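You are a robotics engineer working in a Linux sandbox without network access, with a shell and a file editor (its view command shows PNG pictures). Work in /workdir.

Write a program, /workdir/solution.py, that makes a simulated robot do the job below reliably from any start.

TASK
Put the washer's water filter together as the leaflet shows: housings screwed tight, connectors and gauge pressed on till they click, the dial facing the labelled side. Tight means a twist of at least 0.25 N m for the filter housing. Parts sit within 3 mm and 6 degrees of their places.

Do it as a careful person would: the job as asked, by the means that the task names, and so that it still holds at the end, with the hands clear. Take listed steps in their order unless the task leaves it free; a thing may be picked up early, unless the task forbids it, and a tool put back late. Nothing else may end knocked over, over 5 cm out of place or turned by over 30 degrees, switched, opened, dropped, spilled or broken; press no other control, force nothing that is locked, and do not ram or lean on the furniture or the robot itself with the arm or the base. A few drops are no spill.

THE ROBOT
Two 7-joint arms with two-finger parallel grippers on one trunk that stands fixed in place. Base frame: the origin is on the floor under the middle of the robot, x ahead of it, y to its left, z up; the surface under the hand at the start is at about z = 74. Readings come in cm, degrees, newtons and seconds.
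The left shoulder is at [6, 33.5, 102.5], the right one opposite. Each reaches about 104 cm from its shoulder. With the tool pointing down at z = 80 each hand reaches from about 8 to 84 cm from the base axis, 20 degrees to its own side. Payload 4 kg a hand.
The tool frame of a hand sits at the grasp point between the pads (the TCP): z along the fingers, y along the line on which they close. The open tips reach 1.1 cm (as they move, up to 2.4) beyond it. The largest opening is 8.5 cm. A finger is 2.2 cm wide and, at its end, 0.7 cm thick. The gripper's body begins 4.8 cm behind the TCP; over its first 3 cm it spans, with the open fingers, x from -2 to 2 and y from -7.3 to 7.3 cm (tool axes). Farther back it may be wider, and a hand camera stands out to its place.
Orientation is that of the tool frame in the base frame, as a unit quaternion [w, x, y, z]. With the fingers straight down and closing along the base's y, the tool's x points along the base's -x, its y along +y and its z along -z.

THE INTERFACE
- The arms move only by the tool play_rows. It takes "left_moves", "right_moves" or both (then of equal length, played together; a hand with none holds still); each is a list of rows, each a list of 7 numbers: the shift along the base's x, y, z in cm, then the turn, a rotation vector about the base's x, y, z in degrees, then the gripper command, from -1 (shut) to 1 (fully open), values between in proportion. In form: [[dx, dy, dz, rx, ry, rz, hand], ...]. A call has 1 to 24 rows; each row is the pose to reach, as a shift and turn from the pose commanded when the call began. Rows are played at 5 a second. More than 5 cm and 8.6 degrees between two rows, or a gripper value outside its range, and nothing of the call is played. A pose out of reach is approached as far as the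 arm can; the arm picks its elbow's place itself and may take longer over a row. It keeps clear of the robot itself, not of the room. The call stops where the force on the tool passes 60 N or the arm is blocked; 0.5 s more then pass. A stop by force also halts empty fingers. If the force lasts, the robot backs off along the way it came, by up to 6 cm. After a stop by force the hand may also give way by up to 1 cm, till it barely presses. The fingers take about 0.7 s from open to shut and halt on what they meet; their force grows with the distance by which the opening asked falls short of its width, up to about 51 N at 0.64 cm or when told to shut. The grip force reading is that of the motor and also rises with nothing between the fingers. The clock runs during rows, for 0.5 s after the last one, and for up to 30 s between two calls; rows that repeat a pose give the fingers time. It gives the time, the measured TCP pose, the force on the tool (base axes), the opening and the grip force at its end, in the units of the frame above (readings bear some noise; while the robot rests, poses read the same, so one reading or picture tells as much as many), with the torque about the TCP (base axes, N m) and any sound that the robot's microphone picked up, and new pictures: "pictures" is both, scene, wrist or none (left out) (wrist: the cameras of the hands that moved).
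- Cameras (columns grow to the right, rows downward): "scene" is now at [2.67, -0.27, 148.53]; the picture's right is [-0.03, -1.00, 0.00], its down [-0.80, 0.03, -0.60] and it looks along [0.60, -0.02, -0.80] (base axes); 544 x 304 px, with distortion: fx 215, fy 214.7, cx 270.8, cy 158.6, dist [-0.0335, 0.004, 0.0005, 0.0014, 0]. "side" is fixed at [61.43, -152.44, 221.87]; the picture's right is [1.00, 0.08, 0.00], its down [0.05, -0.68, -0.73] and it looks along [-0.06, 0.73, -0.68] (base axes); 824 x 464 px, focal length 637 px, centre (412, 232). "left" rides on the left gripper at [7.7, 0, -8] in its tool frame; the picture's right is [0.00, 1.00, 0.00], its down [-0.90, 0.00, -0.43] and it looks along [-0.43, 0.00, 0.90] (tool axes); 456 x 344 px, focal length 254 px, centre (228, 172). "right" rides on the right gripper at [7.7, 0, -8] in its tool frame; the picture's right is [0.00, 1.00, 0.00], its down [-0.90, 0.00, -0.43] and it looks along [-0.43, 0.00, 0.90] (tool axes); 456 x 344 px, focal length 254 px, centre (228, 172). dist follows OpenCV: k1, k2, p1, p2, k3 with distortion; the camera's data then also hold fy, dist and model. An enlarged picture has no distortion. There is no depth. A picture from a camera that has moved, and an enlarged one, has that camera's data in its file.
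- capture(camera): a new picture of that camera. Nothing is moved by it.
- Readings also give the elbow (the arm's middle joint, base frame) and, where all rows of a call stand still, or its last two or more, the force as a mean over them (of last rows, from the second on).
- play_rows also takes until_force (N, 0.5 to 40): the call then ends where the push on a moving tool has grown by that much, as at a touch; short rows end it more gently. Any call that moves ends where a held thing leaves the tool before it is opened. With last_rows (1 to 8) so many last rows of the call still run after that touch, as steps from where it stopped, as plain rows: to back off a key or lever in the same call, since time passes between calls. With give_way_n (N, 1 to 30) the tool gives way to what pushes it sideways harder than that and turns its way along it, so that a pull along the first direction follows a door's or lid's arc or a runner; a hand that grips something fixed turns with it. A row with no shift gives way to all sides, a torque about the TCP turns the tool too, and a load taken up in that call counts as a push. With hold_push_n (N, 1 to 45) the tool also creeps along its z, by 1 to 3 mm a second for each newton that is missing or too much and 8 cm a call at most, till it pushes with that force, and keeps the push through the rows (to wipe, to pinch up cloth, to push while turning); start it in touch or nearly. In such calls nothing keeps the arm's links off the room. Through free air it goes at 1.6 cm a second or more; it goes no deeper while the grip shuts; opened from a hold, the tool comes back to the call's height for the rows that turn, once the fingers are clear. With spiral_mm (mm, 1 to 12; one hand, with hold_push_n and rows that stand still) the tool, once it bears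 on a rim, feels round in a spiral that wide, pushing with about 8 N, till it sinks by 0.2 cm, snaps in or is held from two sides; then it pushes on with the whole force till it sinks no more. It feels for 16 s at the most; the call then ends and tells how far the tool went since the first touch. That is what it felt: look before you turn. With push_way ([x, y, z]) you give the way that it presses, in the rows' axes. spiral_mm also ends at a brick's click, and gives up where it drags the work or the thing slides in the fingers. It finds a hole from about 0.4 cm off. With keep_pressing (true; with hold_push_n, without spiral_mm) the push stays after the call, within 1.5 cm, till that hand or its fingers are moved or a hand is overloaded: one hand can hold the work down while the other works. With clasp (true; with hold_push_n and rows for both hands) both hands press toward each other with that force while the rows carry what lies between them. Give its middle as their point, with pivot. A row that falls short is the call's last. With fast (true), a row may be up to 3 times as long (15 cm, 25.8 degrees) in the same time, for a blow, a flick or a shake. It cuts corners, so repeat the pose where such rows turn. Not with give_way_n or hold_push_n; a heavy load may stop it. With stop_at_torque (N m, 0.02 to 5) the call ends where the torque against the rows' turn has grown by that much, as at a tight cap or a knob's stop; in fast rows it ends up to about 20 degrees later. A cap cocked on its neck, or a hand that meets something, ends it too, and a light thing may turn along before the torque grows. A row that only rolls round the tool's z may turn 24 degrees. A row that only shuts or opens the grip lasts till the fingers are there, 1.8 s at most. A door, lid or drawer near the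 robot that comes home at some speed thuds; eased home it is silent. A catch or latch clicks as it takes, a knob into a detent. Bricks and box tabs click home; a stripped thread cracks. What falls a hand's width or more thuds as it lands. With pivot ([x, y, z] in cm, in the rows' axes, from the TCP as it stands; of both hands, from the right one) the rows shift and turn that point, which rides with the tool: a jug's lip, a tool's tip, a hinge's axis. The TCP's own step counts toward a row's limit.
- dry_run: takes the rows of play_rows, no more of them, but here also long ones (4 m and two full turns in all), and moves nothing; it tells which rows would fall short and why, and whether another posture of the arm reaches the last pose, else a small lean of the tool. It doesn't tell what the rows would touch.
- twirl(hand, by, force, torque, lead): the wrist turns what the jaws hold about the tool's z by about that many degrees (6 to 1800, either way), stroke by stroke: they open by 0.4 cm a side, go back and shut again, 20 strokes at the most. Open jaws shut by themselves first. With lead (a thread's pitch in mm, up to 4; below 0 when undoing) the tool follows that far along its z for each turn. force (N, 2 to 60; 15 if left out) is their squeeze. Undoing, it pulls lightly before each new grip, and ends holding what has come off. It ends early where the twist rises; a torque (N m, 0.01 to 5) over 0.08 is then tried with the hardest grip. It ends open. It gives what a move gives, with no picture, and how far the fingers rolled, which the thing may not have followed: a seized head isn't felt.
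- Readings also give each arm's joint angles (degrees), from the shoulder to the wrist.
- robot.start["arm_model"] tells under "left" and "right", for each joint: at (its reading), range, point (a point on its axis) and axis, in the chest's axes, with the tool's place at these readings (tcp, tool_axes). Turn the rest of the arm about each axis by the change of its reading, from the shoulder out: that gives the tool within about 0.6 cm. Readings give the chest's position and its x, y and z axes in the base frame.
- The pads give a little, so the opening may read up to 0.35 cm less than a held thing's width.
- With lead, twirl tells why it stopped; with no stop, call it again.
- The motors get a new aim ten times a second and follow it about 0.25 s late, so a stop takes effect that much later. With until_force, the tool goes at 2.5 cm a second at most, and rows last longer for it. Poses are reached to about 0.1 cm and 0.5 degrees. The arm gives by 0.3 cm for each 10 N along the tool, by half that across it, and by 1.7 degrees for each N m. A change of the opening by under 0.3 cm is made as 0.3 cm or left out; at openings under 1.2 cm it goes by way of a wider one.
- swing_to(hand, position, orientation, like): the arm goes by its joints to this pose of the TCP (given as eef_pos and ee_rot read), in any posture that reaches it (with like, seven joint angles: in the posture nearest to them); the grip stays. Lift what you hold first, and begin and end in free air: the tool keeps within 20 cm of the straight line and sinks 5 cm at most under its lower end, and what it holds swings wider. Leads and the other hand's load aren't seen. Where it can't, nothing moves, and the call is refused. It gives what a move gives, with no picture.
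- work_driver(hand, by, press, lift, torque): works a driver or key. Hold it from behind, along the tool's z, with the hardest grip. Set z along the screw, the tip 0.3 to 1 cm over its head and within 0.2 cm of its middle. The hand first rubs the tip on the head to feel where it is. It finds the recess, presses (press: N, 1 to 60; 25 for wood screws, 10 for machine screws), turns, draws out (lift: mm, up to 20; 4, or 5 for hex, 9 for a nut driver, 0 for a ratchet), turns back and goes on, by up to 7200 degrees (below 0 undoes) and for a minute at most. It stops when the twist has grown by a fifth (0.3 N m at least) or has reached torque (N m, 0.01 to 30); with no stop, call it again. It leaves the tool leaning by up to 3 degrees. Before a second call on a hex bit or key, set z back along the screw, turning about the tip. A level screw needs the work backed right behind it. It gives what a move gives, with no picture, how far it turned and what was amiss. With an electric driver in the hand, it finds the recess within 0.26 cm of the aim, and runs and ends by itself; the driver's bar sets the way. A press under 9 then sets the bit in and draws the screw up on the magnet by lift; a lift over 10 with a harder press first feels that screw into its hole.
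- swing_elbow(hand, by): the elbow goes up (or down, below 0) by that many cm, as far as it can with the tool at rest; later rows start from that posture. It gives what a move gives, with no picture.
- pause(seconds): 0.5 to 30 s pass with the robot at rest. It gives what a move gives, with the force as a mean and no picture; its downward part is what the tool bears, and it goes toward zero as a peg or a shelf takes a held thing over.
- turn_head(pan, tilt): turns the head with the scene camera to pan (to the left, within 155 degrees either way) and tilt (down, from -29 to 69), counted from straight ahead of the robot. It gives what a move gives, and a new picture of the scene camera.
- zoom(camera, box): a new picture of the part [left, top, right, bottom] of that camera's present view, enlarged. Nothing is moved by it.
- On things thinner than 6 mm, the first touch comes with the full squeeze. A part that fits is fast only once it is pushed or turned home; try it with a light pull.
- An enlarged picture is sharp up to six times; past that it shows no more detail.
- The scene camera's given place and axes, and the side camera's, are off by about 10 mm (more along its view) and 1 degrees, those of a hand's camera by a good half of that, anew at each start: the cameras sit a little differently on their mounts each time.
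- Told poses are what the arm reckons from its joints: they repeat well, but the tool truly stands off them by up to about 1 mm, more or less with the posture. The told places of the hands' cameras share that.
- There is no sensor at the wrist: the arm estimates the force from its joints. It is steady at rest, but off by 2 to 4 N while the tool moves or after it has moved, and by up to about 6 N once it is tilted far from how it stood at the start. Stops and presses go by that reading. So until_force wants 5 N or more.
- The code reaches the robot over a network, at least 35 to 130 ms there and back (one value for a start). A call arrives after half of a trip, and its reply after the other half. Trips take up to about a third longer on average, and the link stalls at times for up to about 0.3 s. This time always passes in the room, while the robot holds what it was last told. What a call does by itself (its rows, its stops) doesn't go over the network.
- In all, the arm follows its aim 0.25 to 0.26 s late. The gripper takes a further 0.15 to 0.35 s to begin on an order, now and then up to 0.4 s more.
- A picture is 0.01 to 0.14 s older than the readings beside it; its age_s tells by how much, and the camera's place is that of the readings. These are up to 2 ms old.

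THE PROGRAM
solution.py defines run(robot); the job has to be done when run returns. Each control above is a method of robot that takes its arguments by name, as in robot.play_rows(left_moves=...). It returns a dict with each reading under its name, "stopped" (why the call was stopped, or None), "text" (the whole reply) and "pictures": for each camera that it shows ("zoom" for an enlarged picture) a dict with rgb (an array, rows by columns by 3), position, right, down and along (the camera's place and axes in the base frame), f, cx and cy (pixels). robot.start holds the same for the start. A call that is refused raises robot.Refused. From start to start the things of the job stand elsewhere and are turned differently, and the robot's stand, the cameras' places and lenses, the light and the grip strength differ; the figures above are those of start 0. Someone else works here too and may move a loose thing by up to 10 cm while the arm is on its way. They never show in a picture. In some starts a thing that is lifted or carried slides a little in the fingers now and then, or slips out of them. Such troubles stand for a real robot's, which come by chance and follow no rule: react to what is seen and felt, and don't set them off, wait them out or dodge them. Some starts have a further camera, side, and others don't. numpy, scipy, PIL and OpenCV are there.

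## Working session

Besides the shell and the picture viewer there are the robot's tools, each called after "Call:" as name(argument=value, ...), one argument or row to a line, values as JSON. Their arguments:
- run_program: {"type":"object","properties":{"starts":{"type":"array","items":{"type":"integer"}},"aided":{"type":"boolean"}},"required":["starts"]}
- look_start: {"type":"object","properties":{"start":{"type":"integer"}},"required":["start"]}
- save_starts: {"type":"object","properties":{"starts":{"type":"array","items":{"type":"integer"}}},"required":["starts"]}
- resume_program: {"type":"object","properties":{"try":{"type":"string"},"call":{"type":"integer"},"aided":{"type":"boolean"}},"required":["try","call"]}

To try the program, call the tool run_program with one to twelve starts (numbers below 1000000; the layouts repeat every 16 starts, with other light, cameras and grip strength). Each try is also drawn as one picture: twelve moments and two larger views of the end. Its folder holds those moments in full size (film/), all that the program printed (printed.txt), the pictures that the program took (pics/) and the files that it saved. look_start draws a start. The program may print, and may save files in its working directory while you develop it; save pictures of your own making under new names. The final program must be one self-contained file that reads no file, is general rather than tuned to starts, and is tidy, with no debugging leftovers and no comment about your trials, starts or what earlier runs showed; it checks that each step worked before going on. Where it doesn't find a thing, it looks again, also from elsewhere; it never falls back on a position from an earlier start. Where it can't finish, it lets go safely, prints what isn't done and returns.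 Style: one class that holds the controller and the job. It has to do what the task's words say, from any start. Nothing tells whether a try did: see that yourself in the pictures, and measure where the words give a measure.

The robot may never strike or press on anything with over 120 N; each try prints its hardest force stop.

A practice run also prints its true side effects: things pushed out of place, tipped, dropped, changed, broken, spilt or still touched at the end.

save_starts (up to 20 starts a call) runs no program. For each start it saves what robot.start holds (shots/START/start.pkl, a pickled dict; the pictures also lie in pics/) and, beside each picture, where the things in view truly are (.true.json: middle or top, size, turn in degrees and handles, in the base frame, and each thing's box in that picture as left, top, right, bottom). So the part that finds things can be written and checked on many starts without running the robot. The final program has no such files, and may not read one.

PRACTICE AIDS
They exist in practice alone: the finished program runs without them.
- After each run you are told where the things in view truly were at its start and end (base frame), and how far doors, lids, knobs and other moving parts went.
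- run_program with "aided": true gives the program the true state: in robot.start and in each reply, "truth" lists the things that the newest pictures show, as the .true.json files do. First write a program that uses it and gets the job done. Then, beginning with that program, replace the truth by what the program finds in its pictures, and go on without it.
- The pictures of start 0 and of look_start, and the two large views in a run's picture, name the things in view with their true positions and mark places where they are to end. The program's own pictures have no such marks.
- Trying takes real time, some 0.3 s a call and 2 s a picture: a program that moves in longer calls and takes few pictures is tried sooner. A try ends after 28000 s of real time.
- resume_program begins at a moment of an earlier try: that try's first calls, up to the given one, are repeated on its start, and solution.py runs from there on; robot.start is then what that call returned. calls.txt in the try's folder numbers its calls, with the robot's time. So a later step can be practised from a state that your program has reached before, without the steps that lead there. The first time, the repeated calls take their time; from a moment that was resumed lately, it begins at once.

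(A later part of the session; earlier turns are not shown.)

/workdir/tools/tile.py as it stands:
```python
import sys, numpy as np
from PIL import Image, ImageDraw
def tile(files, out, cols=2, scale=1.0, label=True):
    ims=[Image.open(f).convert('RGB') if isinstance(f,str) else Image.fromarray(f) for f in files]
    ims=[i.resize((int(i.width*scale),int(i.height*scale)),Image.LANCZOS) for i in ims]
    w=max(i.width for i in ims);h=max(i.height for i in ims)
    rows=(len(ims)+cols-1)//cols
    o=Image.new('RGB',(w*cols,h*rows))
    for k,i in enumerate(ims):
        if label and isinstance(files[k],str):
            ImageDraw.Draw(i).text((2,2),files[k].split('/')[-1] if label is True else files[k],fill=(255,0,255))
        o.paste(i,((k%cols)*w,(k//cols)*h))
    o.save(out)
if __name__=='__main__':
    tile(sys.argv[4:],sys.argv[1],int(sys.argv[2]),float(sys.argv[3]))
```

```bash
cd /workdir; R=$(ls -d runs/* | tail -1); cut -c1-260 $R/log.txt | sed 's/ z=\[[^]]*\]//; s/T=\[[^]]*\]//; s/\[[0-9.]*, [0-9.]*, 6..\] yaw/yaw/; s/stopped in row.*/STOP/'; python3 tools/tile.py view/a.png 4 0.8 $R/g_top.png $R/g_held.png $R/g_over.png $R/g_done.png $R/c_lean.png $R/c_stands.png $R/c_held.png $R/c_done.png
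```

```text
faces t=98.6 p=[ 67.51 -23.87  81.01] yaw=-100.0 F=[-1.8, -0.2, 0.3]  w=1.98 gf=51.1
   TRUE pressure gauge [67.5, -23.8, 78.2] yaw 80.0 tilt 0 {}
   TRUE pressure gauge [56.0, -22.3, 88.1] yaw -90.0 tilt 1 {}
   TRUE pressure gauge [56.0, -22.2, 82.4] yaw -90.0 tilt 1 {}
GO err=[-0.02  0.03  1.07] q=[15.7, 40.3, 5.8, 90.7, -4.8, 49.0, -98.1] t=108.5 p=[ 55.98 -22.17  83.07] yaw=90.1 F=[-1.5, 0.0, -0.6]  w=1.98 gf=50.2 STOP
touch t=108.5 p=[ 55.98 -22.17  83.07] yaw=90.1 F=[-1.5, 0.0, -0.6]  w=1.98 gf=50.2 STOP
   TRUE pressure gauge [56.0, -22.2, 80.2] yaw -90.0 tilt 1 {}
push t=109.5 p=[ 56.02 -22.16  83.06] yaw=90.1 F=[-2.4, -0.1, 2.9]  w=1.98 gf=50.7
   TRUE pressure gauge [56.0, -22.2, 80.2] yaw -90.0 tilt 0 {}
push t=110.4 p=[ 56.02 -22.16  83.06] yaw=90.1 F=[-3.4, 0.6, 6.2]  w=1.98 gf=51.1
   TRUE pressure gauge [56.0, -22.2, 80.2] yaw -90.0 tilt 0 {}
push t=111.4 p=[ 56.03 -22.15  83.05] yaw=90.1 F=[-4.4, 0.6, 10.0]  w=1.98 gf=51.5
   TRUE pressure gauge [56.0, -22.2, 80.2] yaw -90.0 tilt 0 {}
push t=112.4 p=[ 56.05 -22.17  83.04] yaw=90.1 F=[-5.5, 0.2, 13.4]  w=1.98 gf=50.7
   TRUE pressure gauge [56.0, -22.2, 80.2] yaw -90.0 tilt 0 {}
push t=113.3 p=[ 56.06 -22.16  83.03] yaw=90.1 F=[-6.5, -0.1, 16.9]  w=1.98 gf=51.0
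   TRUE pressure gauge [56.0, -22.2, 80.2] yaw -90.0 tilt 0 {}
push t=114.3 p=[ 56.06 -22.16  83.03] yaw=90.1 F=[-7.8, -0.2, 20.7]  w=1.98 gf=50.8
   TRUE pressure gauge [56.0, -22.2, 80.2] yaw -90.0 tilt 0 {}
push t=115.3 p=[ 56.05 -22.15  83.02] yaw=90.1 F=[-7.2, -0.5, 22.9]  w=1.98 gf=50.5
   TRUE pressure gauge [56.0, -22.2, 80.2] yaw -90.0 tilt 0 {}
push t=116.2 p=[ 56.06 -22.15  83.02] yaw=90.1 F=[-8.7, -0.8, 27.3]  w=1.98 gf=50.9
   TRUE pressure gauge [56.0, -22.2, 80.2] yaw -90.0 tilt 0 {}
relax t=119.2 p=[ 55.98 -22.14  83.41] yaw=90.1 F=[-0.9, 0.3, -1.6]  w=1.98 gf=50.9
   TRUE pressure gauge [56.0, -22.2, 80.6] yaw -90.0 tilt 0 {}
   TRUE pressure gauge [56.0, -22.2, 80.2] yaw -90.0 tilt 0 {}
conn t=131.2 p=[ 34.62 -25.57  76.8 ] yaw=-124.2 F=[-1.6, -0.4, -0.7]  w=2.75 gf=50.6
   TRUE outlet connector [34.3, -26.0, 75.4] yaw -34.0 tilt 90 {}
GO err=[0.   0.04 0.22] q=[13.8, 43.9, -26.6, 107.7, 31.7, 35.7, 29.6] t=137.9 p=[43.   -9.96 76.82] yaw=-90.2 F=[-2.2, -0.3, 0.7]  w=2.75 gf=51.0 STOP
   TRUE outlet connector [43.2, -10.4, 75.4] yaw 0.0 tilt 90 {}
GO err=[0.06 0.1  0.41] q=[5.9, 79.2, -55.0, 38.8, 27.6, 112.9, 140.9] t=143.5 p=[ 49.75 -10.3   82.7 ] yaw=0.9 F=[-5.9, -2.1, 9.1]  w=4.67 gf=0.3
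GO err=[ 5.53 -0.03  5.8 ] q=[4.7, 78.8, -55.2, 41.2, 27.2, 111.0, 140.5] t=144.7 p=[ 49.56 -10.43  82.43] yaw=0.3 F=[-2.5, 0.1, 1.6]  w=4.64 gf=0.0 STOP
conn2 t=146.6 p=[ 49.55 -10.43  82.43] yaw=0.3 F=[-1.9, 0.2, 1.6]  w=0.0 gf=40.7
   TRUE outlet connector [43.2, -10.4, 75.4] yaw 0.0 tilt 90 {}
[array([ -18.  ,   51.4 ,  -12.73,  149.47, -133.52,   47.4 ,   31.08]), array([ -34.3 ,   57.45,  -36.03,  149.47, -156.12,   35.94,   55.12])]
GO err=[0.72 0.82 0.93] q=[-26.1, 34.7, -30.2, 144.9, 53.0, -23.9, 174.9] t=155.5 p=[ 39.15 -16.98  83.74] yaw=48.8 F=[2.7, 0.9, -2.8]  w=0.0 gf=40.9 right hand out of reach, approached as far as the arm can: row 19 (
GO err=[0.79 0.75 4.93] q=[-24.6, 35.0, -27.7, 145.0, 53.7, -25.6, 175.5] t=156.3 p=[ 39.22 -17.05  83.44] yaw=49.4 F=[3.1, 0.9, -2.6]  w=0.0 gf=41.5 right hand out of reach, approached as far as the arm can: row 1 (r
GO err=[0.9  0.63 5.84] q=[-23.1, 35.4, -24.8, 144.8, 56.5, -27.2, 174.7] t=157.1 p=[ 39.33 -17.17  83.15] yaw=50.4 F=[2.7, 1.5, -2.4]  w=0.0 gf=41.4 right hand out of reach, approached as far as the arm can: row 1 (r
   TRUE outlet connector [43.2, -10.4, 75.4] yaw 0.0 tilt 90 {}
GO err=[ 1.29  1.86 -2.07] q=[-62.3, 72.5, -88.8, 144.6, -77.1, -34.7, 116.1] t=166.0 p=[ 38.14 -19.6   86.03] yaw=-141.6 F=[1.6, 1.8, -3.0]  w=4.61 gf=0.0
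   TRUE outlet connector [43.2, -10.4, 75.4] yaw 0.0 tilt 90 {}
top t=181.1 p=[ 43.54 -10.23  79.15] yaw=-90.2 F=[-2.3, -0.7, 21.3]  w=0.0 gf=40.7
GO err=[ -0.07  -0.04 -12.59] q=[4.8, 45.1, -41.3, 106.8, -137.7, -44.8, -124.1] t=182.5 p=[ 43.13 -10.44  79.41] yaw=-54.6 F=[-0.7, 0.3, -0.3]  w=0.0 gf=41.2 STOP
GO err=[-1.07  0.54 -0.89] q=[-12.3, 84.7, -117.2, 83.1, -92.2, -117.5, 175.0] t=192.6 p=[ 54.93 -17.06  91.11] yaw=-112.4 F=[0.0, 0.2, -0.3]  w=0.0 gf=40.6 right hand out of reach, approached as far as the arm can: row 1 
GO err=[-1.2   0.45  6.8 ] q=[-12.5, 84.8, -117.2, 83.5, -92.3, -117.4, 175.4] t=193.4 p=[ 54.8  -17.15  91.  ] yaw=-112.0 F=[0.1, -0.1, -0.2]  w=0.0 gf=40.8 right hand out of reach, approached as far as the arm can: row 1 
   TRUE outlet connector [43.3, -10.3, 75.4] yaw 5.0 tilt 90 {}
GO err=[-1.19  0.45  9.91] q=[-12.6, 84.9, -117.1, 83.5, -92.2, -117.4, 175.3] t=194.2 p=[ 54.81 -17.15  90.91] yaw=-112.0 F=[0.1, 0.1, -0.1]  w=0.0 gf=40.8 right hand out of reach, approached as far as the arm can: row 1 (
touch t=194.2 p=[ 54.81 -17.15  90.91] yaw=-112.0 F=[0.1, 0.1, -0.1]  w=0.0 gf=40.8 right hand out of reach, approached as far as the arm can: row 1 (row 1: joint 6, 7 at its end (1 is at the shoulder); short by 3.2 cm and 
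   TRUE outlet connector [43.3, -10.3, 75.4] yaw 5.0 tilt 90 {}
push t=195.1 p=[ 54.8  -17.14  90.67] yaw=-112.0 F=[0.3, 0.2, 0.3]  w=0.0 gf=41.5
   TRUE outlet connector [43.3, -10.3, 75.4] yaw 5.0 tilt 90 {}
push t=196.1 p=[ 54.82 -17.16  90.47] yaw=-112.0 F=[0.5, 0.1, 0.2]  w=0.0 gf=41.0
   TRUE outlet connector [43.3, -10.3, 75.4] yaw 5.0 tilt 90 {}
push t=197.1 p=[ 54.83 -17.21  90.25] yaw=-112.0 F=[0.4, 0.2, 0.5]  w=0.0 gf=40.7
   TRUE outlet connector [43.3, -10.3, 75.4] yaw 5.0 tilt 90 {}
push t=198.0 p=[ 54.83 -17.22  90.05] yaw=-112.0 F=[0.0, 0.4, 0.4]  w=0.0 gf=41.2
   TRUE outlet connector [43.3, -10.3, 75.4] yaw 5.0 tilt 90 {}
push t=199.0 p=[ 54.82 -17.22  89.83] yaw=-112.0 F=[0.2, 0.7, 0.6]  w=0.0 gf=40.7
   TRUE outlet connector [43.3, -10.3, 75.4] yaw 5.0 tilt 90 {}
push t=200.0 p=[ 54.83 -17.21  89.63] yaw=-112.0 F=[-0.3, 1.0, 0.3]  w=0.0 gf=40.2
   TRUE outlet connector [43.3, -10.3, 75.4] yaw 5.0 tilt 90 {}
push t=200.9 p=[ 54.82 -17.16  89.45] yaw=-112.0 F=[-0.1, 0.8, 0.1]  w=0.0 gf=41.3
   TRUE outlet connector [43.3, -10.3, 75.4] yaw 5.0 tilt 90 {}
push t=201.9 p=[ 54.83 -17.18  89.25] yaw=-112.0 F=[-0.4, 1.2, 0.1]  w=0.0 gf=41.3
   TRUE outlet connector [43.3, -10.3, 75.4] yaw 5.0 tilt 90 {}
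push t=202.9 p=[ 54.81 -17.16  89.03] yaw=-112.0 F=[-0.3, 1.3, 0.1]  w=0.0 gf=39.9
   TRUE outlet connector [43.3, -10.3, 75.4] yaw 5.0 tilt 90 {}
push t=203.8 p=[ 54.76 -17.22  88.84] yaw=-112.0 F=[-0.6, 1.1, 0.2]  w=0.0 gf=41.2
   TRUE outlet connector [43.3, -10.3, 75.4] yaw 5.0 tilt 90 {}
relax t=206.8 p=[ 54.82 -17.18  90.85] yaw=-112.0 F=[-0.9, 0.8, -0.4]  w=0.0 gf=41.0
   TRUE outlet connector [43.3, -10.3, 75.4] yaw 5.0 tilt 90 {}
GO err=[-1.32  0.43 -4.04] q=[-12.6, 84.8, -117.1, 83.7, -92.5, -117.4, 175.2] t=209.1 p=[ 54.68 -17.17  90.96] yaw=-111.9 F=[-0.7, 0.4, -0.3]  w=4.61 gf=0.0 right hand out of reach, approached as far as the arm can: row 
   TRUE outlet connector [43.3, -10.3, 75.4] yaw 5.0 tilt 90 {}
   TRUE pressure gauge [56.0, -22.2, 80.2] yaw -90.0 tilt 0 {}
```

View /workdir/view/a.png

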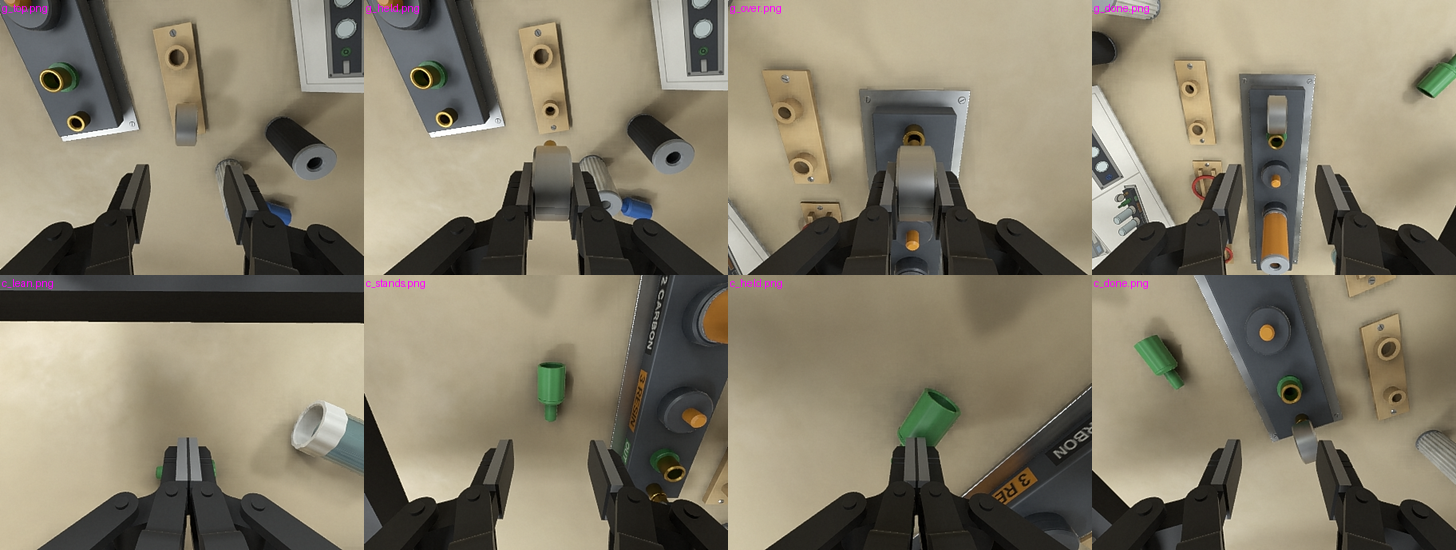

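```bash
cd /workdir && ls -la . exp tools runs view
```

```text
.:
total 56
drwxr-xr-x  9 agent agent  4096 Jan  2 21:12 .
drwxr-xr-x 22 root  root   4096 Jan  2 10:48 ..
drwxr-xr-x  2 agent agent  4096 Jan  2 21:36 exp
drwxr-xr-x  2 agent agent  4096 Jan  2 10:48 pics
drwxr-xr-x 12 agent agent  4096 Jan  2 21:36 runs
drwxr-xr-x 18 agent agent  4096 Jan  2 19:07 shots
-rw-r--r--  1 agent agent 12389 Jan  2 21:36 solution.py
drwxr-xr-x  3 agent agent  4096 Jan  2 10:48 start0
drwxr-xr-x  2 agent agent  4096 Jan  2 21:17 tools
drwxr-xr-x  2 agent agent  4096 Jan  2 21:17 view

exp:
total 56
drwxr-xr-x 2 agent agent 4096 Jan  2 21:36 .
drwxr-xr-x 9 agent agent 4096 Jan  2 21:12 ..
-rw-r--r-- 1 agent agent 1157 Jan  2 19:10 e1.py
-rw-r--r-- 1 agent agent 1223 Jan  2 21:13 e2.py
-rw-r--r-- 1 agent agent 1654 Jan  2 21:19 e3.py
-rw-r--r-- 1 agent agent 1372 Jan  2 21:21 e4.py
-rw-r--r-- 1 agent agent 2080 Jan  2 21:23 e5.py
-rw-r--r-- 1 agent agent 1874 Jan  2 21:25 e6.py
-rw-r--r-- 1 agent agent  534 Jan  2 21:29 e7.py
-rw-r--r-- 1 agent agent 2847 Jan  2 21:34 e8.py
-rw-r--r-- 1 agent agent 3035 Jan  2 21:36 e9.py
-rw-r--r-- 1 agent agent 3949 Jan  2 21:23 kin.py
-rw-r--r-- 1 agent agent 5405 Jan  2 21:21 lib.py

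runs:
total 48
drwxr-xr-x 12 agent agent 4096 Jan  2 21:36 .
drwxr-xr-x  9 agent agent 4096 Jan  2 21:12 ..
drwxr-xr-x  4 agent agent 4096 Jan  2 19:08 002_start0
drwxr-xr-x  4 agent agent 4096 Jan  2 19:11 003_start0
drwxr-xr-x  4 agent agent 4096 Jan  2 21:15 004_start0
drwxr-xr-x  4 agent agent 4096 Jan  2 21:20 005_start0
drwxr-xr-x  4 agent agent 4096 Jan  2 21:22 006_start0
drwxr-xr-x  4 agent agent 4096 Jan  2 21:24 007_start0
drwxr-xr-x  4 agent agent 4096 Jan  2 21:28 008_start0
drwxr-xr-x  4 agent agent 4096 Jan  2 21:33 009_start0
drwxr-xr-x  4 agent agent 4096 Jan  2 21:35 010_start0
drwxr-xr-x  4 agent agent 4096 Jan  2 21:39 011_start0

tools:
total 28
drwxr-xr-x 2 agent agent 4096 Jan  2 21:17 .
drwxr-xr-x 9 agent agent 4096 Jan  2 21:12 ..
-rw-r--r-- 1 agent agent 1701 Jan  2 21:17 m1.py
-rw-r--r-- 1 agent agent 1107 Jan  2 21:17 m2.py
-rw-r--r-- 1 agent agent 5236 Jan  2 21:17 meas.py
-rw-r--r-- 1 agent agent  778 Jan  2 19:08 tile.py

view:
total 2552
drwxr-xr-x 2 agent agent    4096 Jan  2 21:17 .
drwxr-xr-x 9 agent agent    4096 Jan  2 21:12 ..
-rw-r--r-- 1 agent agent    1031 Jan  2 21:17 P.pkl
-rw-r--r-- 1 agent agent    2084 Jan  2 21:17 P2.pkl
-rw-r--r-- 1 agent agent  990517 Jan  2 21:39 a.png
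-rw-r--r-- 1 agent agent 1605190 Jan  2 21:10 b.png
```

```bash
cd /workdir && cat exp/lib.py exp/kin.py exp/e9.py
```

```text
import pickle, time, json
import numpy as np
from scipy.spatial.transform import Rotation as Rot
np.set_printoptions(precision=2, suppress=True, linewidth=200)
DOWN = np.diag([-1.0, 1.0, -1.0])
def rz(d): return Rot.from_euler('z', d, degrees=True).as_matrix()
def ry(d): return Rot.from_euler('y', d, degrees=True).as_matrix()
def rx(d): return Rot.from_euler('x', d, degrees=True).as_matrix()
def tool(yaw=0, pitch=0, roll=0):
    "pitch>0: fingers point away from the camera side (forward at yaw 0)"
    return rz(yaw) @ ry(-pitch) @ rx(roll) @ DOWN
class B:
    def __init__(s, robot):
        s.r = robot; s.st = dict(robot.start); s.g = {'left': 1.0, 'right': 1.0}; s.shots = []
    def call(s, name, **k):
        r = getattr(s.r, name)(**k)
        s.st.update({a: b for a, b in r.items()})
        return r
    def pose(s, h):
        q = s.st[h + '_ee_rot']
        return np.array(s.st[h + '_eef_pos'], float), Rot.from_quat([q[1], q[2], q[3], q[0]]).as_matrix()
    def rep(s, h, tag=''):
        p, R = s.pose(h); st = s.st
        extra = [l for l in st['text'].split('\n') if not l.startswith(('left_', 'right_', 'chest', 'head', 'time_s', 'left joints', 'right joints'))]
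        print(f"{tag} t={st['time_s']} {h} p={p} z={R[:,2]} yaw={np.degrees(np.arctan2(-R[0,1],R[1,1])):.1f} F={st[h+'_force']} T={st[h+'_wrist_torque']} w={st[h+'_width']} gf={st[h+'_gripper_force']} stop={st['stopped']} {extra}")
    def rows(s, h, p, R, step=4.5, turn=8):
        p0, R0 = s.pose(h)
        d = np.asarray(p, float) - p0
        w = np.degrees(Rot.from_matrix((R0 if R is None else R) @ R0.T).as_rotvec())
        n = int(max(1, np.ceil(np.linalg.norm(d) / step), np.ceil(np.linalg.norm(w) / turn)))
        return d, w, n
    def move(s, h, p, R=None, step=4.5, turn=8, **k):
        d, w, n = s.rows(h, p, R, step, turn)
        done = 0
        while done < n:
            m = min(24, n - done)
            rows = [[*(d * (i + 1) / n), *(w * (i + 1) / n), s.g[h]] for i in range(m)]
            r = s.call('play_rows', **{h + '_moves': [[float(x) for x in a] for a in rows]}, pictures='none', **k)
            done += m
            if r['stopped']: break
        return r
    def rel(s, h, d, w=(0, 0, 0), n=None, **k):
        d = np.array(d, float); w = np.array(w, float)
        n = n or int(max(1, np.ceil(np.linalg.norm(d) / 4.5), np.ceil(np.linalg.norm(w) / 8)))
        rows = [[float(x) for x in [*(d * (i + 1) / n), *(w * (i + 1) / n), s.g[h]]] for i in range(n)]
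        return s.call('play_rows', **{h + '_moves': rows}, pictures='none', **k)
    def grip(s, h, width):
        s.g[h] = float(np.clip(width / 8.5 * 2 - 1, -1, 1))
        return s.call('play_rows', **{h + '_moves': [[0, 0, 0, 0, 0, 0, s.g[h]]]}, pictures='none')
    def keep(s, r, key, cam, name):
        pic = dict(r['pictures'][key]); pic['cam'] = cam; pic['name'] = name
        for h in ('left', 'right'):
            pic[h + '_pose'] = s.pose(h); pic[h + '_width'] = s.st[h + '_width']
        pic['truth'] = r.get('truth')
        s.shots.append(pic)
        pickle.dump(s.shots, open('shots.pkl', 'wb'))
        from PIL import Image
        Image.fromarray(pic['rgb']).save(name + '.png')
        return pic
    def snap(s, cam, name):
        return s.keep(s.call('capture', camera=cam), cam, cam, name)
    def zoom(s, cam, box, name):
        return s.keep(s.call('zoom', camera=cam, box=[float(b) for b in box]), 'zoom', cam, name)
    def zoom_at(s, cam, P, rad, name):
        p, R = s.pose(cam)
        c = p + R @ [7.7, 0, -8]
        A = R @ np.array([[0, 1, 0], [-0.902, 0, -0.432], [-0.432, 0, 0.902]]).T
        q = A.T @ (np.asarray(P) - c)
        f = s.r.start['pictures'][cam]['f'] if cam in s.r.start['pictures'] else 254
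        u, v, r = 228 + f * q[0] / q[2], 172 + f * q[1] / q[2], f * rad / q[2]
        if not (5 < u < 451 and 5 < v < 339): print("not in view", name); return
        return s.zoom(cam, [max(0, u - r), max(0, v - r * .754), min(456, u + r), min(344, v + r * .754)], name)
    def look_from(s, h, P, dist, R):
        "place the hand so that P is on the camera axis at that distance"
        c = np.asarray(P, float) - R @ np.array([-0.432, 0, 0.902]) * dist
        return s.move(h, c - R @ np.array([7.7, 0, -8]), R)
    def truth(s, *names):
        for t in s.st.get('truth') or []:
            if any(n in t['name'] for n in names): print('   TRUE', {k: v for k, v in t.items() if k not in ('size', 'box')})
_log = open('log.txt', 'w')
def print(*a):
    _log.write(' '.join(str(x) for x in a) + '\n'); _log.flush()
def _truth(s, *names, near=None):
    for t in s.st.get('truth') or []:
        if any(n in t['name'] for n in names) and (near is None or np.linalg.norm(np.array(t['centre'][:2]) - near[:2]) < 5):
            print('   TRUE', t['name'], t['centre'], t['size'], 'yaw', t['yaw'], 'tilt', t['tilt'], {k: v for k, v in t.items() if k not in ('name', 'centre', 'size', 'yaw', 'tilt', 'box', 'foot_top_z')})
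B.truth = _truth
def _rep(s, h, tag=''):
    p, R = s.pose(h); st = s.st
    extra = [l[:260] for l in st['text'].split('\n') if not l.startswith(('left_', 'right_', 'chest', 'head', 'time_s', 'left joints', 'right joints'))]
    print(f"{tag} t={st['time_s']} p={p} z={R[:,2]} yaw={np.degrees(np.arctan2(-R[0,1],R[1,1])):.1f} F={st[h+'_force']} T={st[h+'_wrist_torque']} w={st[h+'_width']} gf={st[h+'_gripper_force']}", *extra)
B.rep = _rep
def ik(h, p, R, swivels=(0,)):
    side = 1 if h == 'left' else -1
    S = np.array([6, 33.5 * side, 102.48]); L1, L2, L3 = 42.07, 31.43, 30.95
    d = np.asarray(p) - L3 * R[:, 2] - S; D = np.linalg.norm(d); u = d / D
    if D > L1 + L2 - .3: return []
    a = (L1 ** 2 - L2 ** 2 + D * D) / (2 * D); r = np.sqrt(L1 ** 2 - a * a)
    up = np.array([0, 0, 1.]) - u[2] * u; up /= np.linalg.norm(up); out = np.cross(up, u) * side
    res = []
    for sw in swivels:
        E = a * u + r * (np.cos(np.radians(sw)) * up + np.sin(np.radians(sw)) * out)
        z = E / L1; x = d - z * (d @ z); x /= np.linalg.norm(x)
        R3 = np.c_[x, np.cross(z, x), z]
        q4 = np.degrees(np.arccos((d - E) @ z / L2))
        A = Rot.from_matrix(R3).as_euler('ZYZ', degrees=True)
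        W = Rot.from_matrix((R3 @ ry(q4)).T @ R @ rz(180)).as_euler('ZYZ', degrees=True)
        res.append(np.array([-A[0] * side, A[1], A[2] * side, q4, W[0] * side, W[1], W[2] * side]))
    return res
def quat(R):
    q = Rot.from_matrix(R).as_quat(); return [float(q[3]), float(q[0]), float(q[1]), float(q[2])]
def swing(b, h, p, R, sw=20):
    q = ik(h, p, R, (sw,))
    if not q: print('no ik', p); return None
    t = b.st['time_s']
    try:
        r = b.call('swing_to', hand=h, position=[float(x) for x in p], orientation=quat(R), like=[float(x) for x in q[0]])
        b.rep(h, f'swing like={q[0]} dt={r["time_s"]-t:.1f} err={b.pose(h)[0]-p}\n   ')
        return r
    except b.r.Refused as e:
        print('REFUSED', p, q[0], e)
def cam_pose(P, dist, R):
    return np.asarray(P, float) - R @ np.array([-0.432, 0, 0.902]) * dist - R @ np.array([7.7, 0, -8])
def swivel(b, h):
    side = 1 if h == 'left' else -1
    p, R = b.pose(h); S = np.array([6, 33.5 * side, 102.48]); u = p - 30.95 * R[:, 2] - S; u /= np.linalg.norm(u)
    up = np.array([0, 0, 1.]) - u[2] * u; up /= np.linalg.norm(up); out = np.cross(up, u) * side; E = np.array(b.st[h + '_elbow']) - S
    return np.degrees(np.arctan2(E @ out, E @ up))
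def go(b, h, p, R, **k):
    "straight line, J7 interpolated"
    side = 1 if h == 'left' else -1
    p0, R0 = b.cmd(h); p = np.array(p, float); sw = swivel(b, h)
    q0 = np.array(b.st[h + '_joint angles']); q1 = ik(h, p, R, (sw,))
    ax = np.cross(R0[:, 2], R[:, 2]); ang = np.arctan2(np.linalg.norm(ax), R0[:, 2] @ R[:, 2]); ax = ax / max(np.linalg.norm(ax), 1e-9) * ang
    M = (Rot.from_rotvec(ax).as_matrix() @ R0).T @ R; roll = np.degrees(np.arctan2(M[1, 0], M[0, 0]))
    if q1:
        want = (q1[0][6] - q0[6]) * side; roll += 360 * round((want - roll) / 360)
    n = int(max(1, np.ceil(np.linalg.norm(p - p0) / 4.5), np.ceil(np.hypot(np.degrees(ang), roll) / 8)))
    poses = [(p0 + (p - p0) * t, Rot.from_rotvec(ax * t).as_matrix() @ R0 @ rz(roll * t)) for t in np.arange(1, n + 1) / n]
    for i in range(0, n, 20):
        rows = [[float(x) for x in [*(a - p0), *np.degrees(Rot.from_matrix(A @ R0.T).as_rotvec()), b.g[h]]] for a, A in poses[i:i + 20]]
        r = b.call('play_rows', **{h + '_moves': rows}, pictures='none', **k)
        p0, R0 = poses[i:i + 20][-1]
        if r['stopped']: break
    e = b.pose(h); b.c[h] = (p0, R0)
    if r['stopped'] or 'reach' in r['text'] or np.linalg.norm(e[0]-p)>.4: b.rep(h, f'GO err={e[0]-p} q={r[h+"_joint angles"]}')
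    return r
def tip(w): return 1.1 + np.sqrt(5.75 ** 2 - (w / 2 - .55) ** 2) - 4.4

def _cmd(s, h):
    p, R = s.pose(h); c = s.c.get(h)
    if c is None or np.linalg.norm(c[0] - p) > .13 or np.degrees(Rot.from_matrix(c[1] @ R.T).magnitude()) > .6: return p, R
    return c[0] + .3 * (p - c[0]), c[1]
B.cmd = _cmd; B.c = {}
def frame(z, y):
    z = np.array(z, float); z /= np.linalg.norm(z); y = np.array(y, float); y -= z * (y @ z); y /= np.linalg.norm(y); return np.c_[np.cross(y, z), y, z]
def tpos(b, name, near):
    return min((t for t in b.st['truth'] if name in t['name']), key=lambda t: np.linalg.norm(np.array(t['centre'][:2]) - near[:2]))
Z = np.array([0, 0, 1.])
def run(robot):
    b = B(robot); h = 'right'; b.g[h] = 4.5 / 4.25 - 1
    b.call('pause', seconds=.5); b.snap('scene', 's0')
    R = tool(-100); go(b, h, [67.5, -23.8, 90], R); b.snap(h, 'g_top'); go(b, h, [67.5, -23.8, 81.05], R); b.grip(h, 0); b.rep(h, 'faces'); b.truth('gauge')
    go(b, h, [67.5, -23.8, 91], R); b.snap(h, 'g_held'); R = tool(-270); go(b, h, [56, -22.2, 91], R); b.truth('gauge')
    go(b, h, [56, -22.2, 85.3], R); b.truth('gauge'); b.snap(h, 'g_over')
    go(b, h, [56, -22.2, 82], R, until_force=6); b.rep(h, 'touch'); b.truth('gauge')
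    for i in range(8):
        b.rel(h, [0, 0, -.2], n=2); b.rep(h, 'push'); b.truth('gauge')
        if b.st['right_force'][2] > 40: break
    p = b.pose(h)[0]; b.c.clear(); b.rel(h, [0, 0, 2.0], n=12, until_force=25); b.rep(h, 'relax'); b.truth('gauge')
    b.grip(h, 4.5); go(b, h, [56, -22.2, 95], R); b.snap(h, 'g_done'); b.truth('gauge')
    # connector
    c = np.array([34.4, -26, 75.4]); a = rz(-124) @ [1, 0, 0]; G = c - a * .5
    R = tool(-124); go(b, h, G + [0, 0, 14], R); b.grip(h, 4.6); go(b, h, [G[0], G[1], 74.4 + 2.4], R); b.grip(h, 0); b.rep(h, 'conn'); b.truth('outlet')
    go(b, h, G + [0, 0, 8], R); b.snap(h, 'c_side'); R = tool(-90); go(b, h, [43, -10, 84], R); go(b, h, [43, -10, 76.6], R, until_force=6); b.grip(h, 4.6); go(b, h, [43, -10, 88], R); b.truth('outlet')
    t = tpos(b, 'outlet', c); c = np.array(t['centre']); a = rz(t['yaw']) @ [1, 0, 0]; G = c - a * .3
    R = frame(-a - Z, np.cross(a, Z)); R = R if R[2, 0] > 0 else R @ rz(180); P = G - R[:, 2] * 1.6 + [0, 0, .1]
    go(b, h, P - R[:, 2] * 8, R); go(b, h, P, R, until_force=6); b.grip(h, 0); b.rep(h, 'conn2'); go(b, h, P + [0, 0, 10], R); b.truth('outlet'); b.snap(h, 'c_lean')
    p, R = b.pose(h); foot = R.T @ (np.array(tpos(b, 'outlet', c)['centre']) - a * 3 - p)
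    R2 = rz(0) @ Rot.from_rotvec(np.cross(a, Z) * np.pi / 2).as_matrix() @ R; R2 = rz(60 - np.degrees(np.arctan2(R2[1, 2], R2[0, 2]))) @ R2
    P = np.array([44, -8, 74]) - R2 @ foot; print(ik(h, P, R2, (10, 30)))
    go(b, h, [44, -10, 92], tool(-90)); go(b, h, P + [0, 0, 5], R2); go(b, h, P + [0, 0, .7], R2); go(b, h, P - [0, 0, .5], R2, until_force=6); b.truth('outlet')
    b.grip(h, 4.6); go(b, h, b.pose(h)[0] - R2[:, 2] * 7, R2); b.truth('outlet')
    c = np.array(tpos(b, 'outlet', c)['centre']); R = tool(-90)
    go(b, h, c + [0, 0, 12], R); b.snap(h, 'c_stands'); go(b, h, [c[0], c[1], 75.8 + 2.4], R); b.grip(h, 0); b.rep(h, 'top')
    go(b, h, [c[0], c[1], 92], R); b.snap(h, 'c_held'); go(b, h, [56, -17.6, 92], R); go(b, h, [56, -17.6, 84.2], R); b.truth('outlet')
    go(b, h, [56, -17.6, 81], R, until_force=6); b.rep(h, 'touch'); b.truth('outlet')
    for i in range(10):
        b.rel(h, [0, 0, -.2], n=2); b.rep(h, 'push'); b.truth('outlet')
        if b.st['right_force'][2] > 40: break
    b.rel(h, [0, 0, 2.0], n=12, until_force=25); b.rep(h, 'relax'); b.truth('outlet')
    b.c.clear(); b.grip(h, 4.6); go(b, h, [56, -17.6, 95], R); b.snap(h, 'c_done'); b.truth('outlet', 'gauge')
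```

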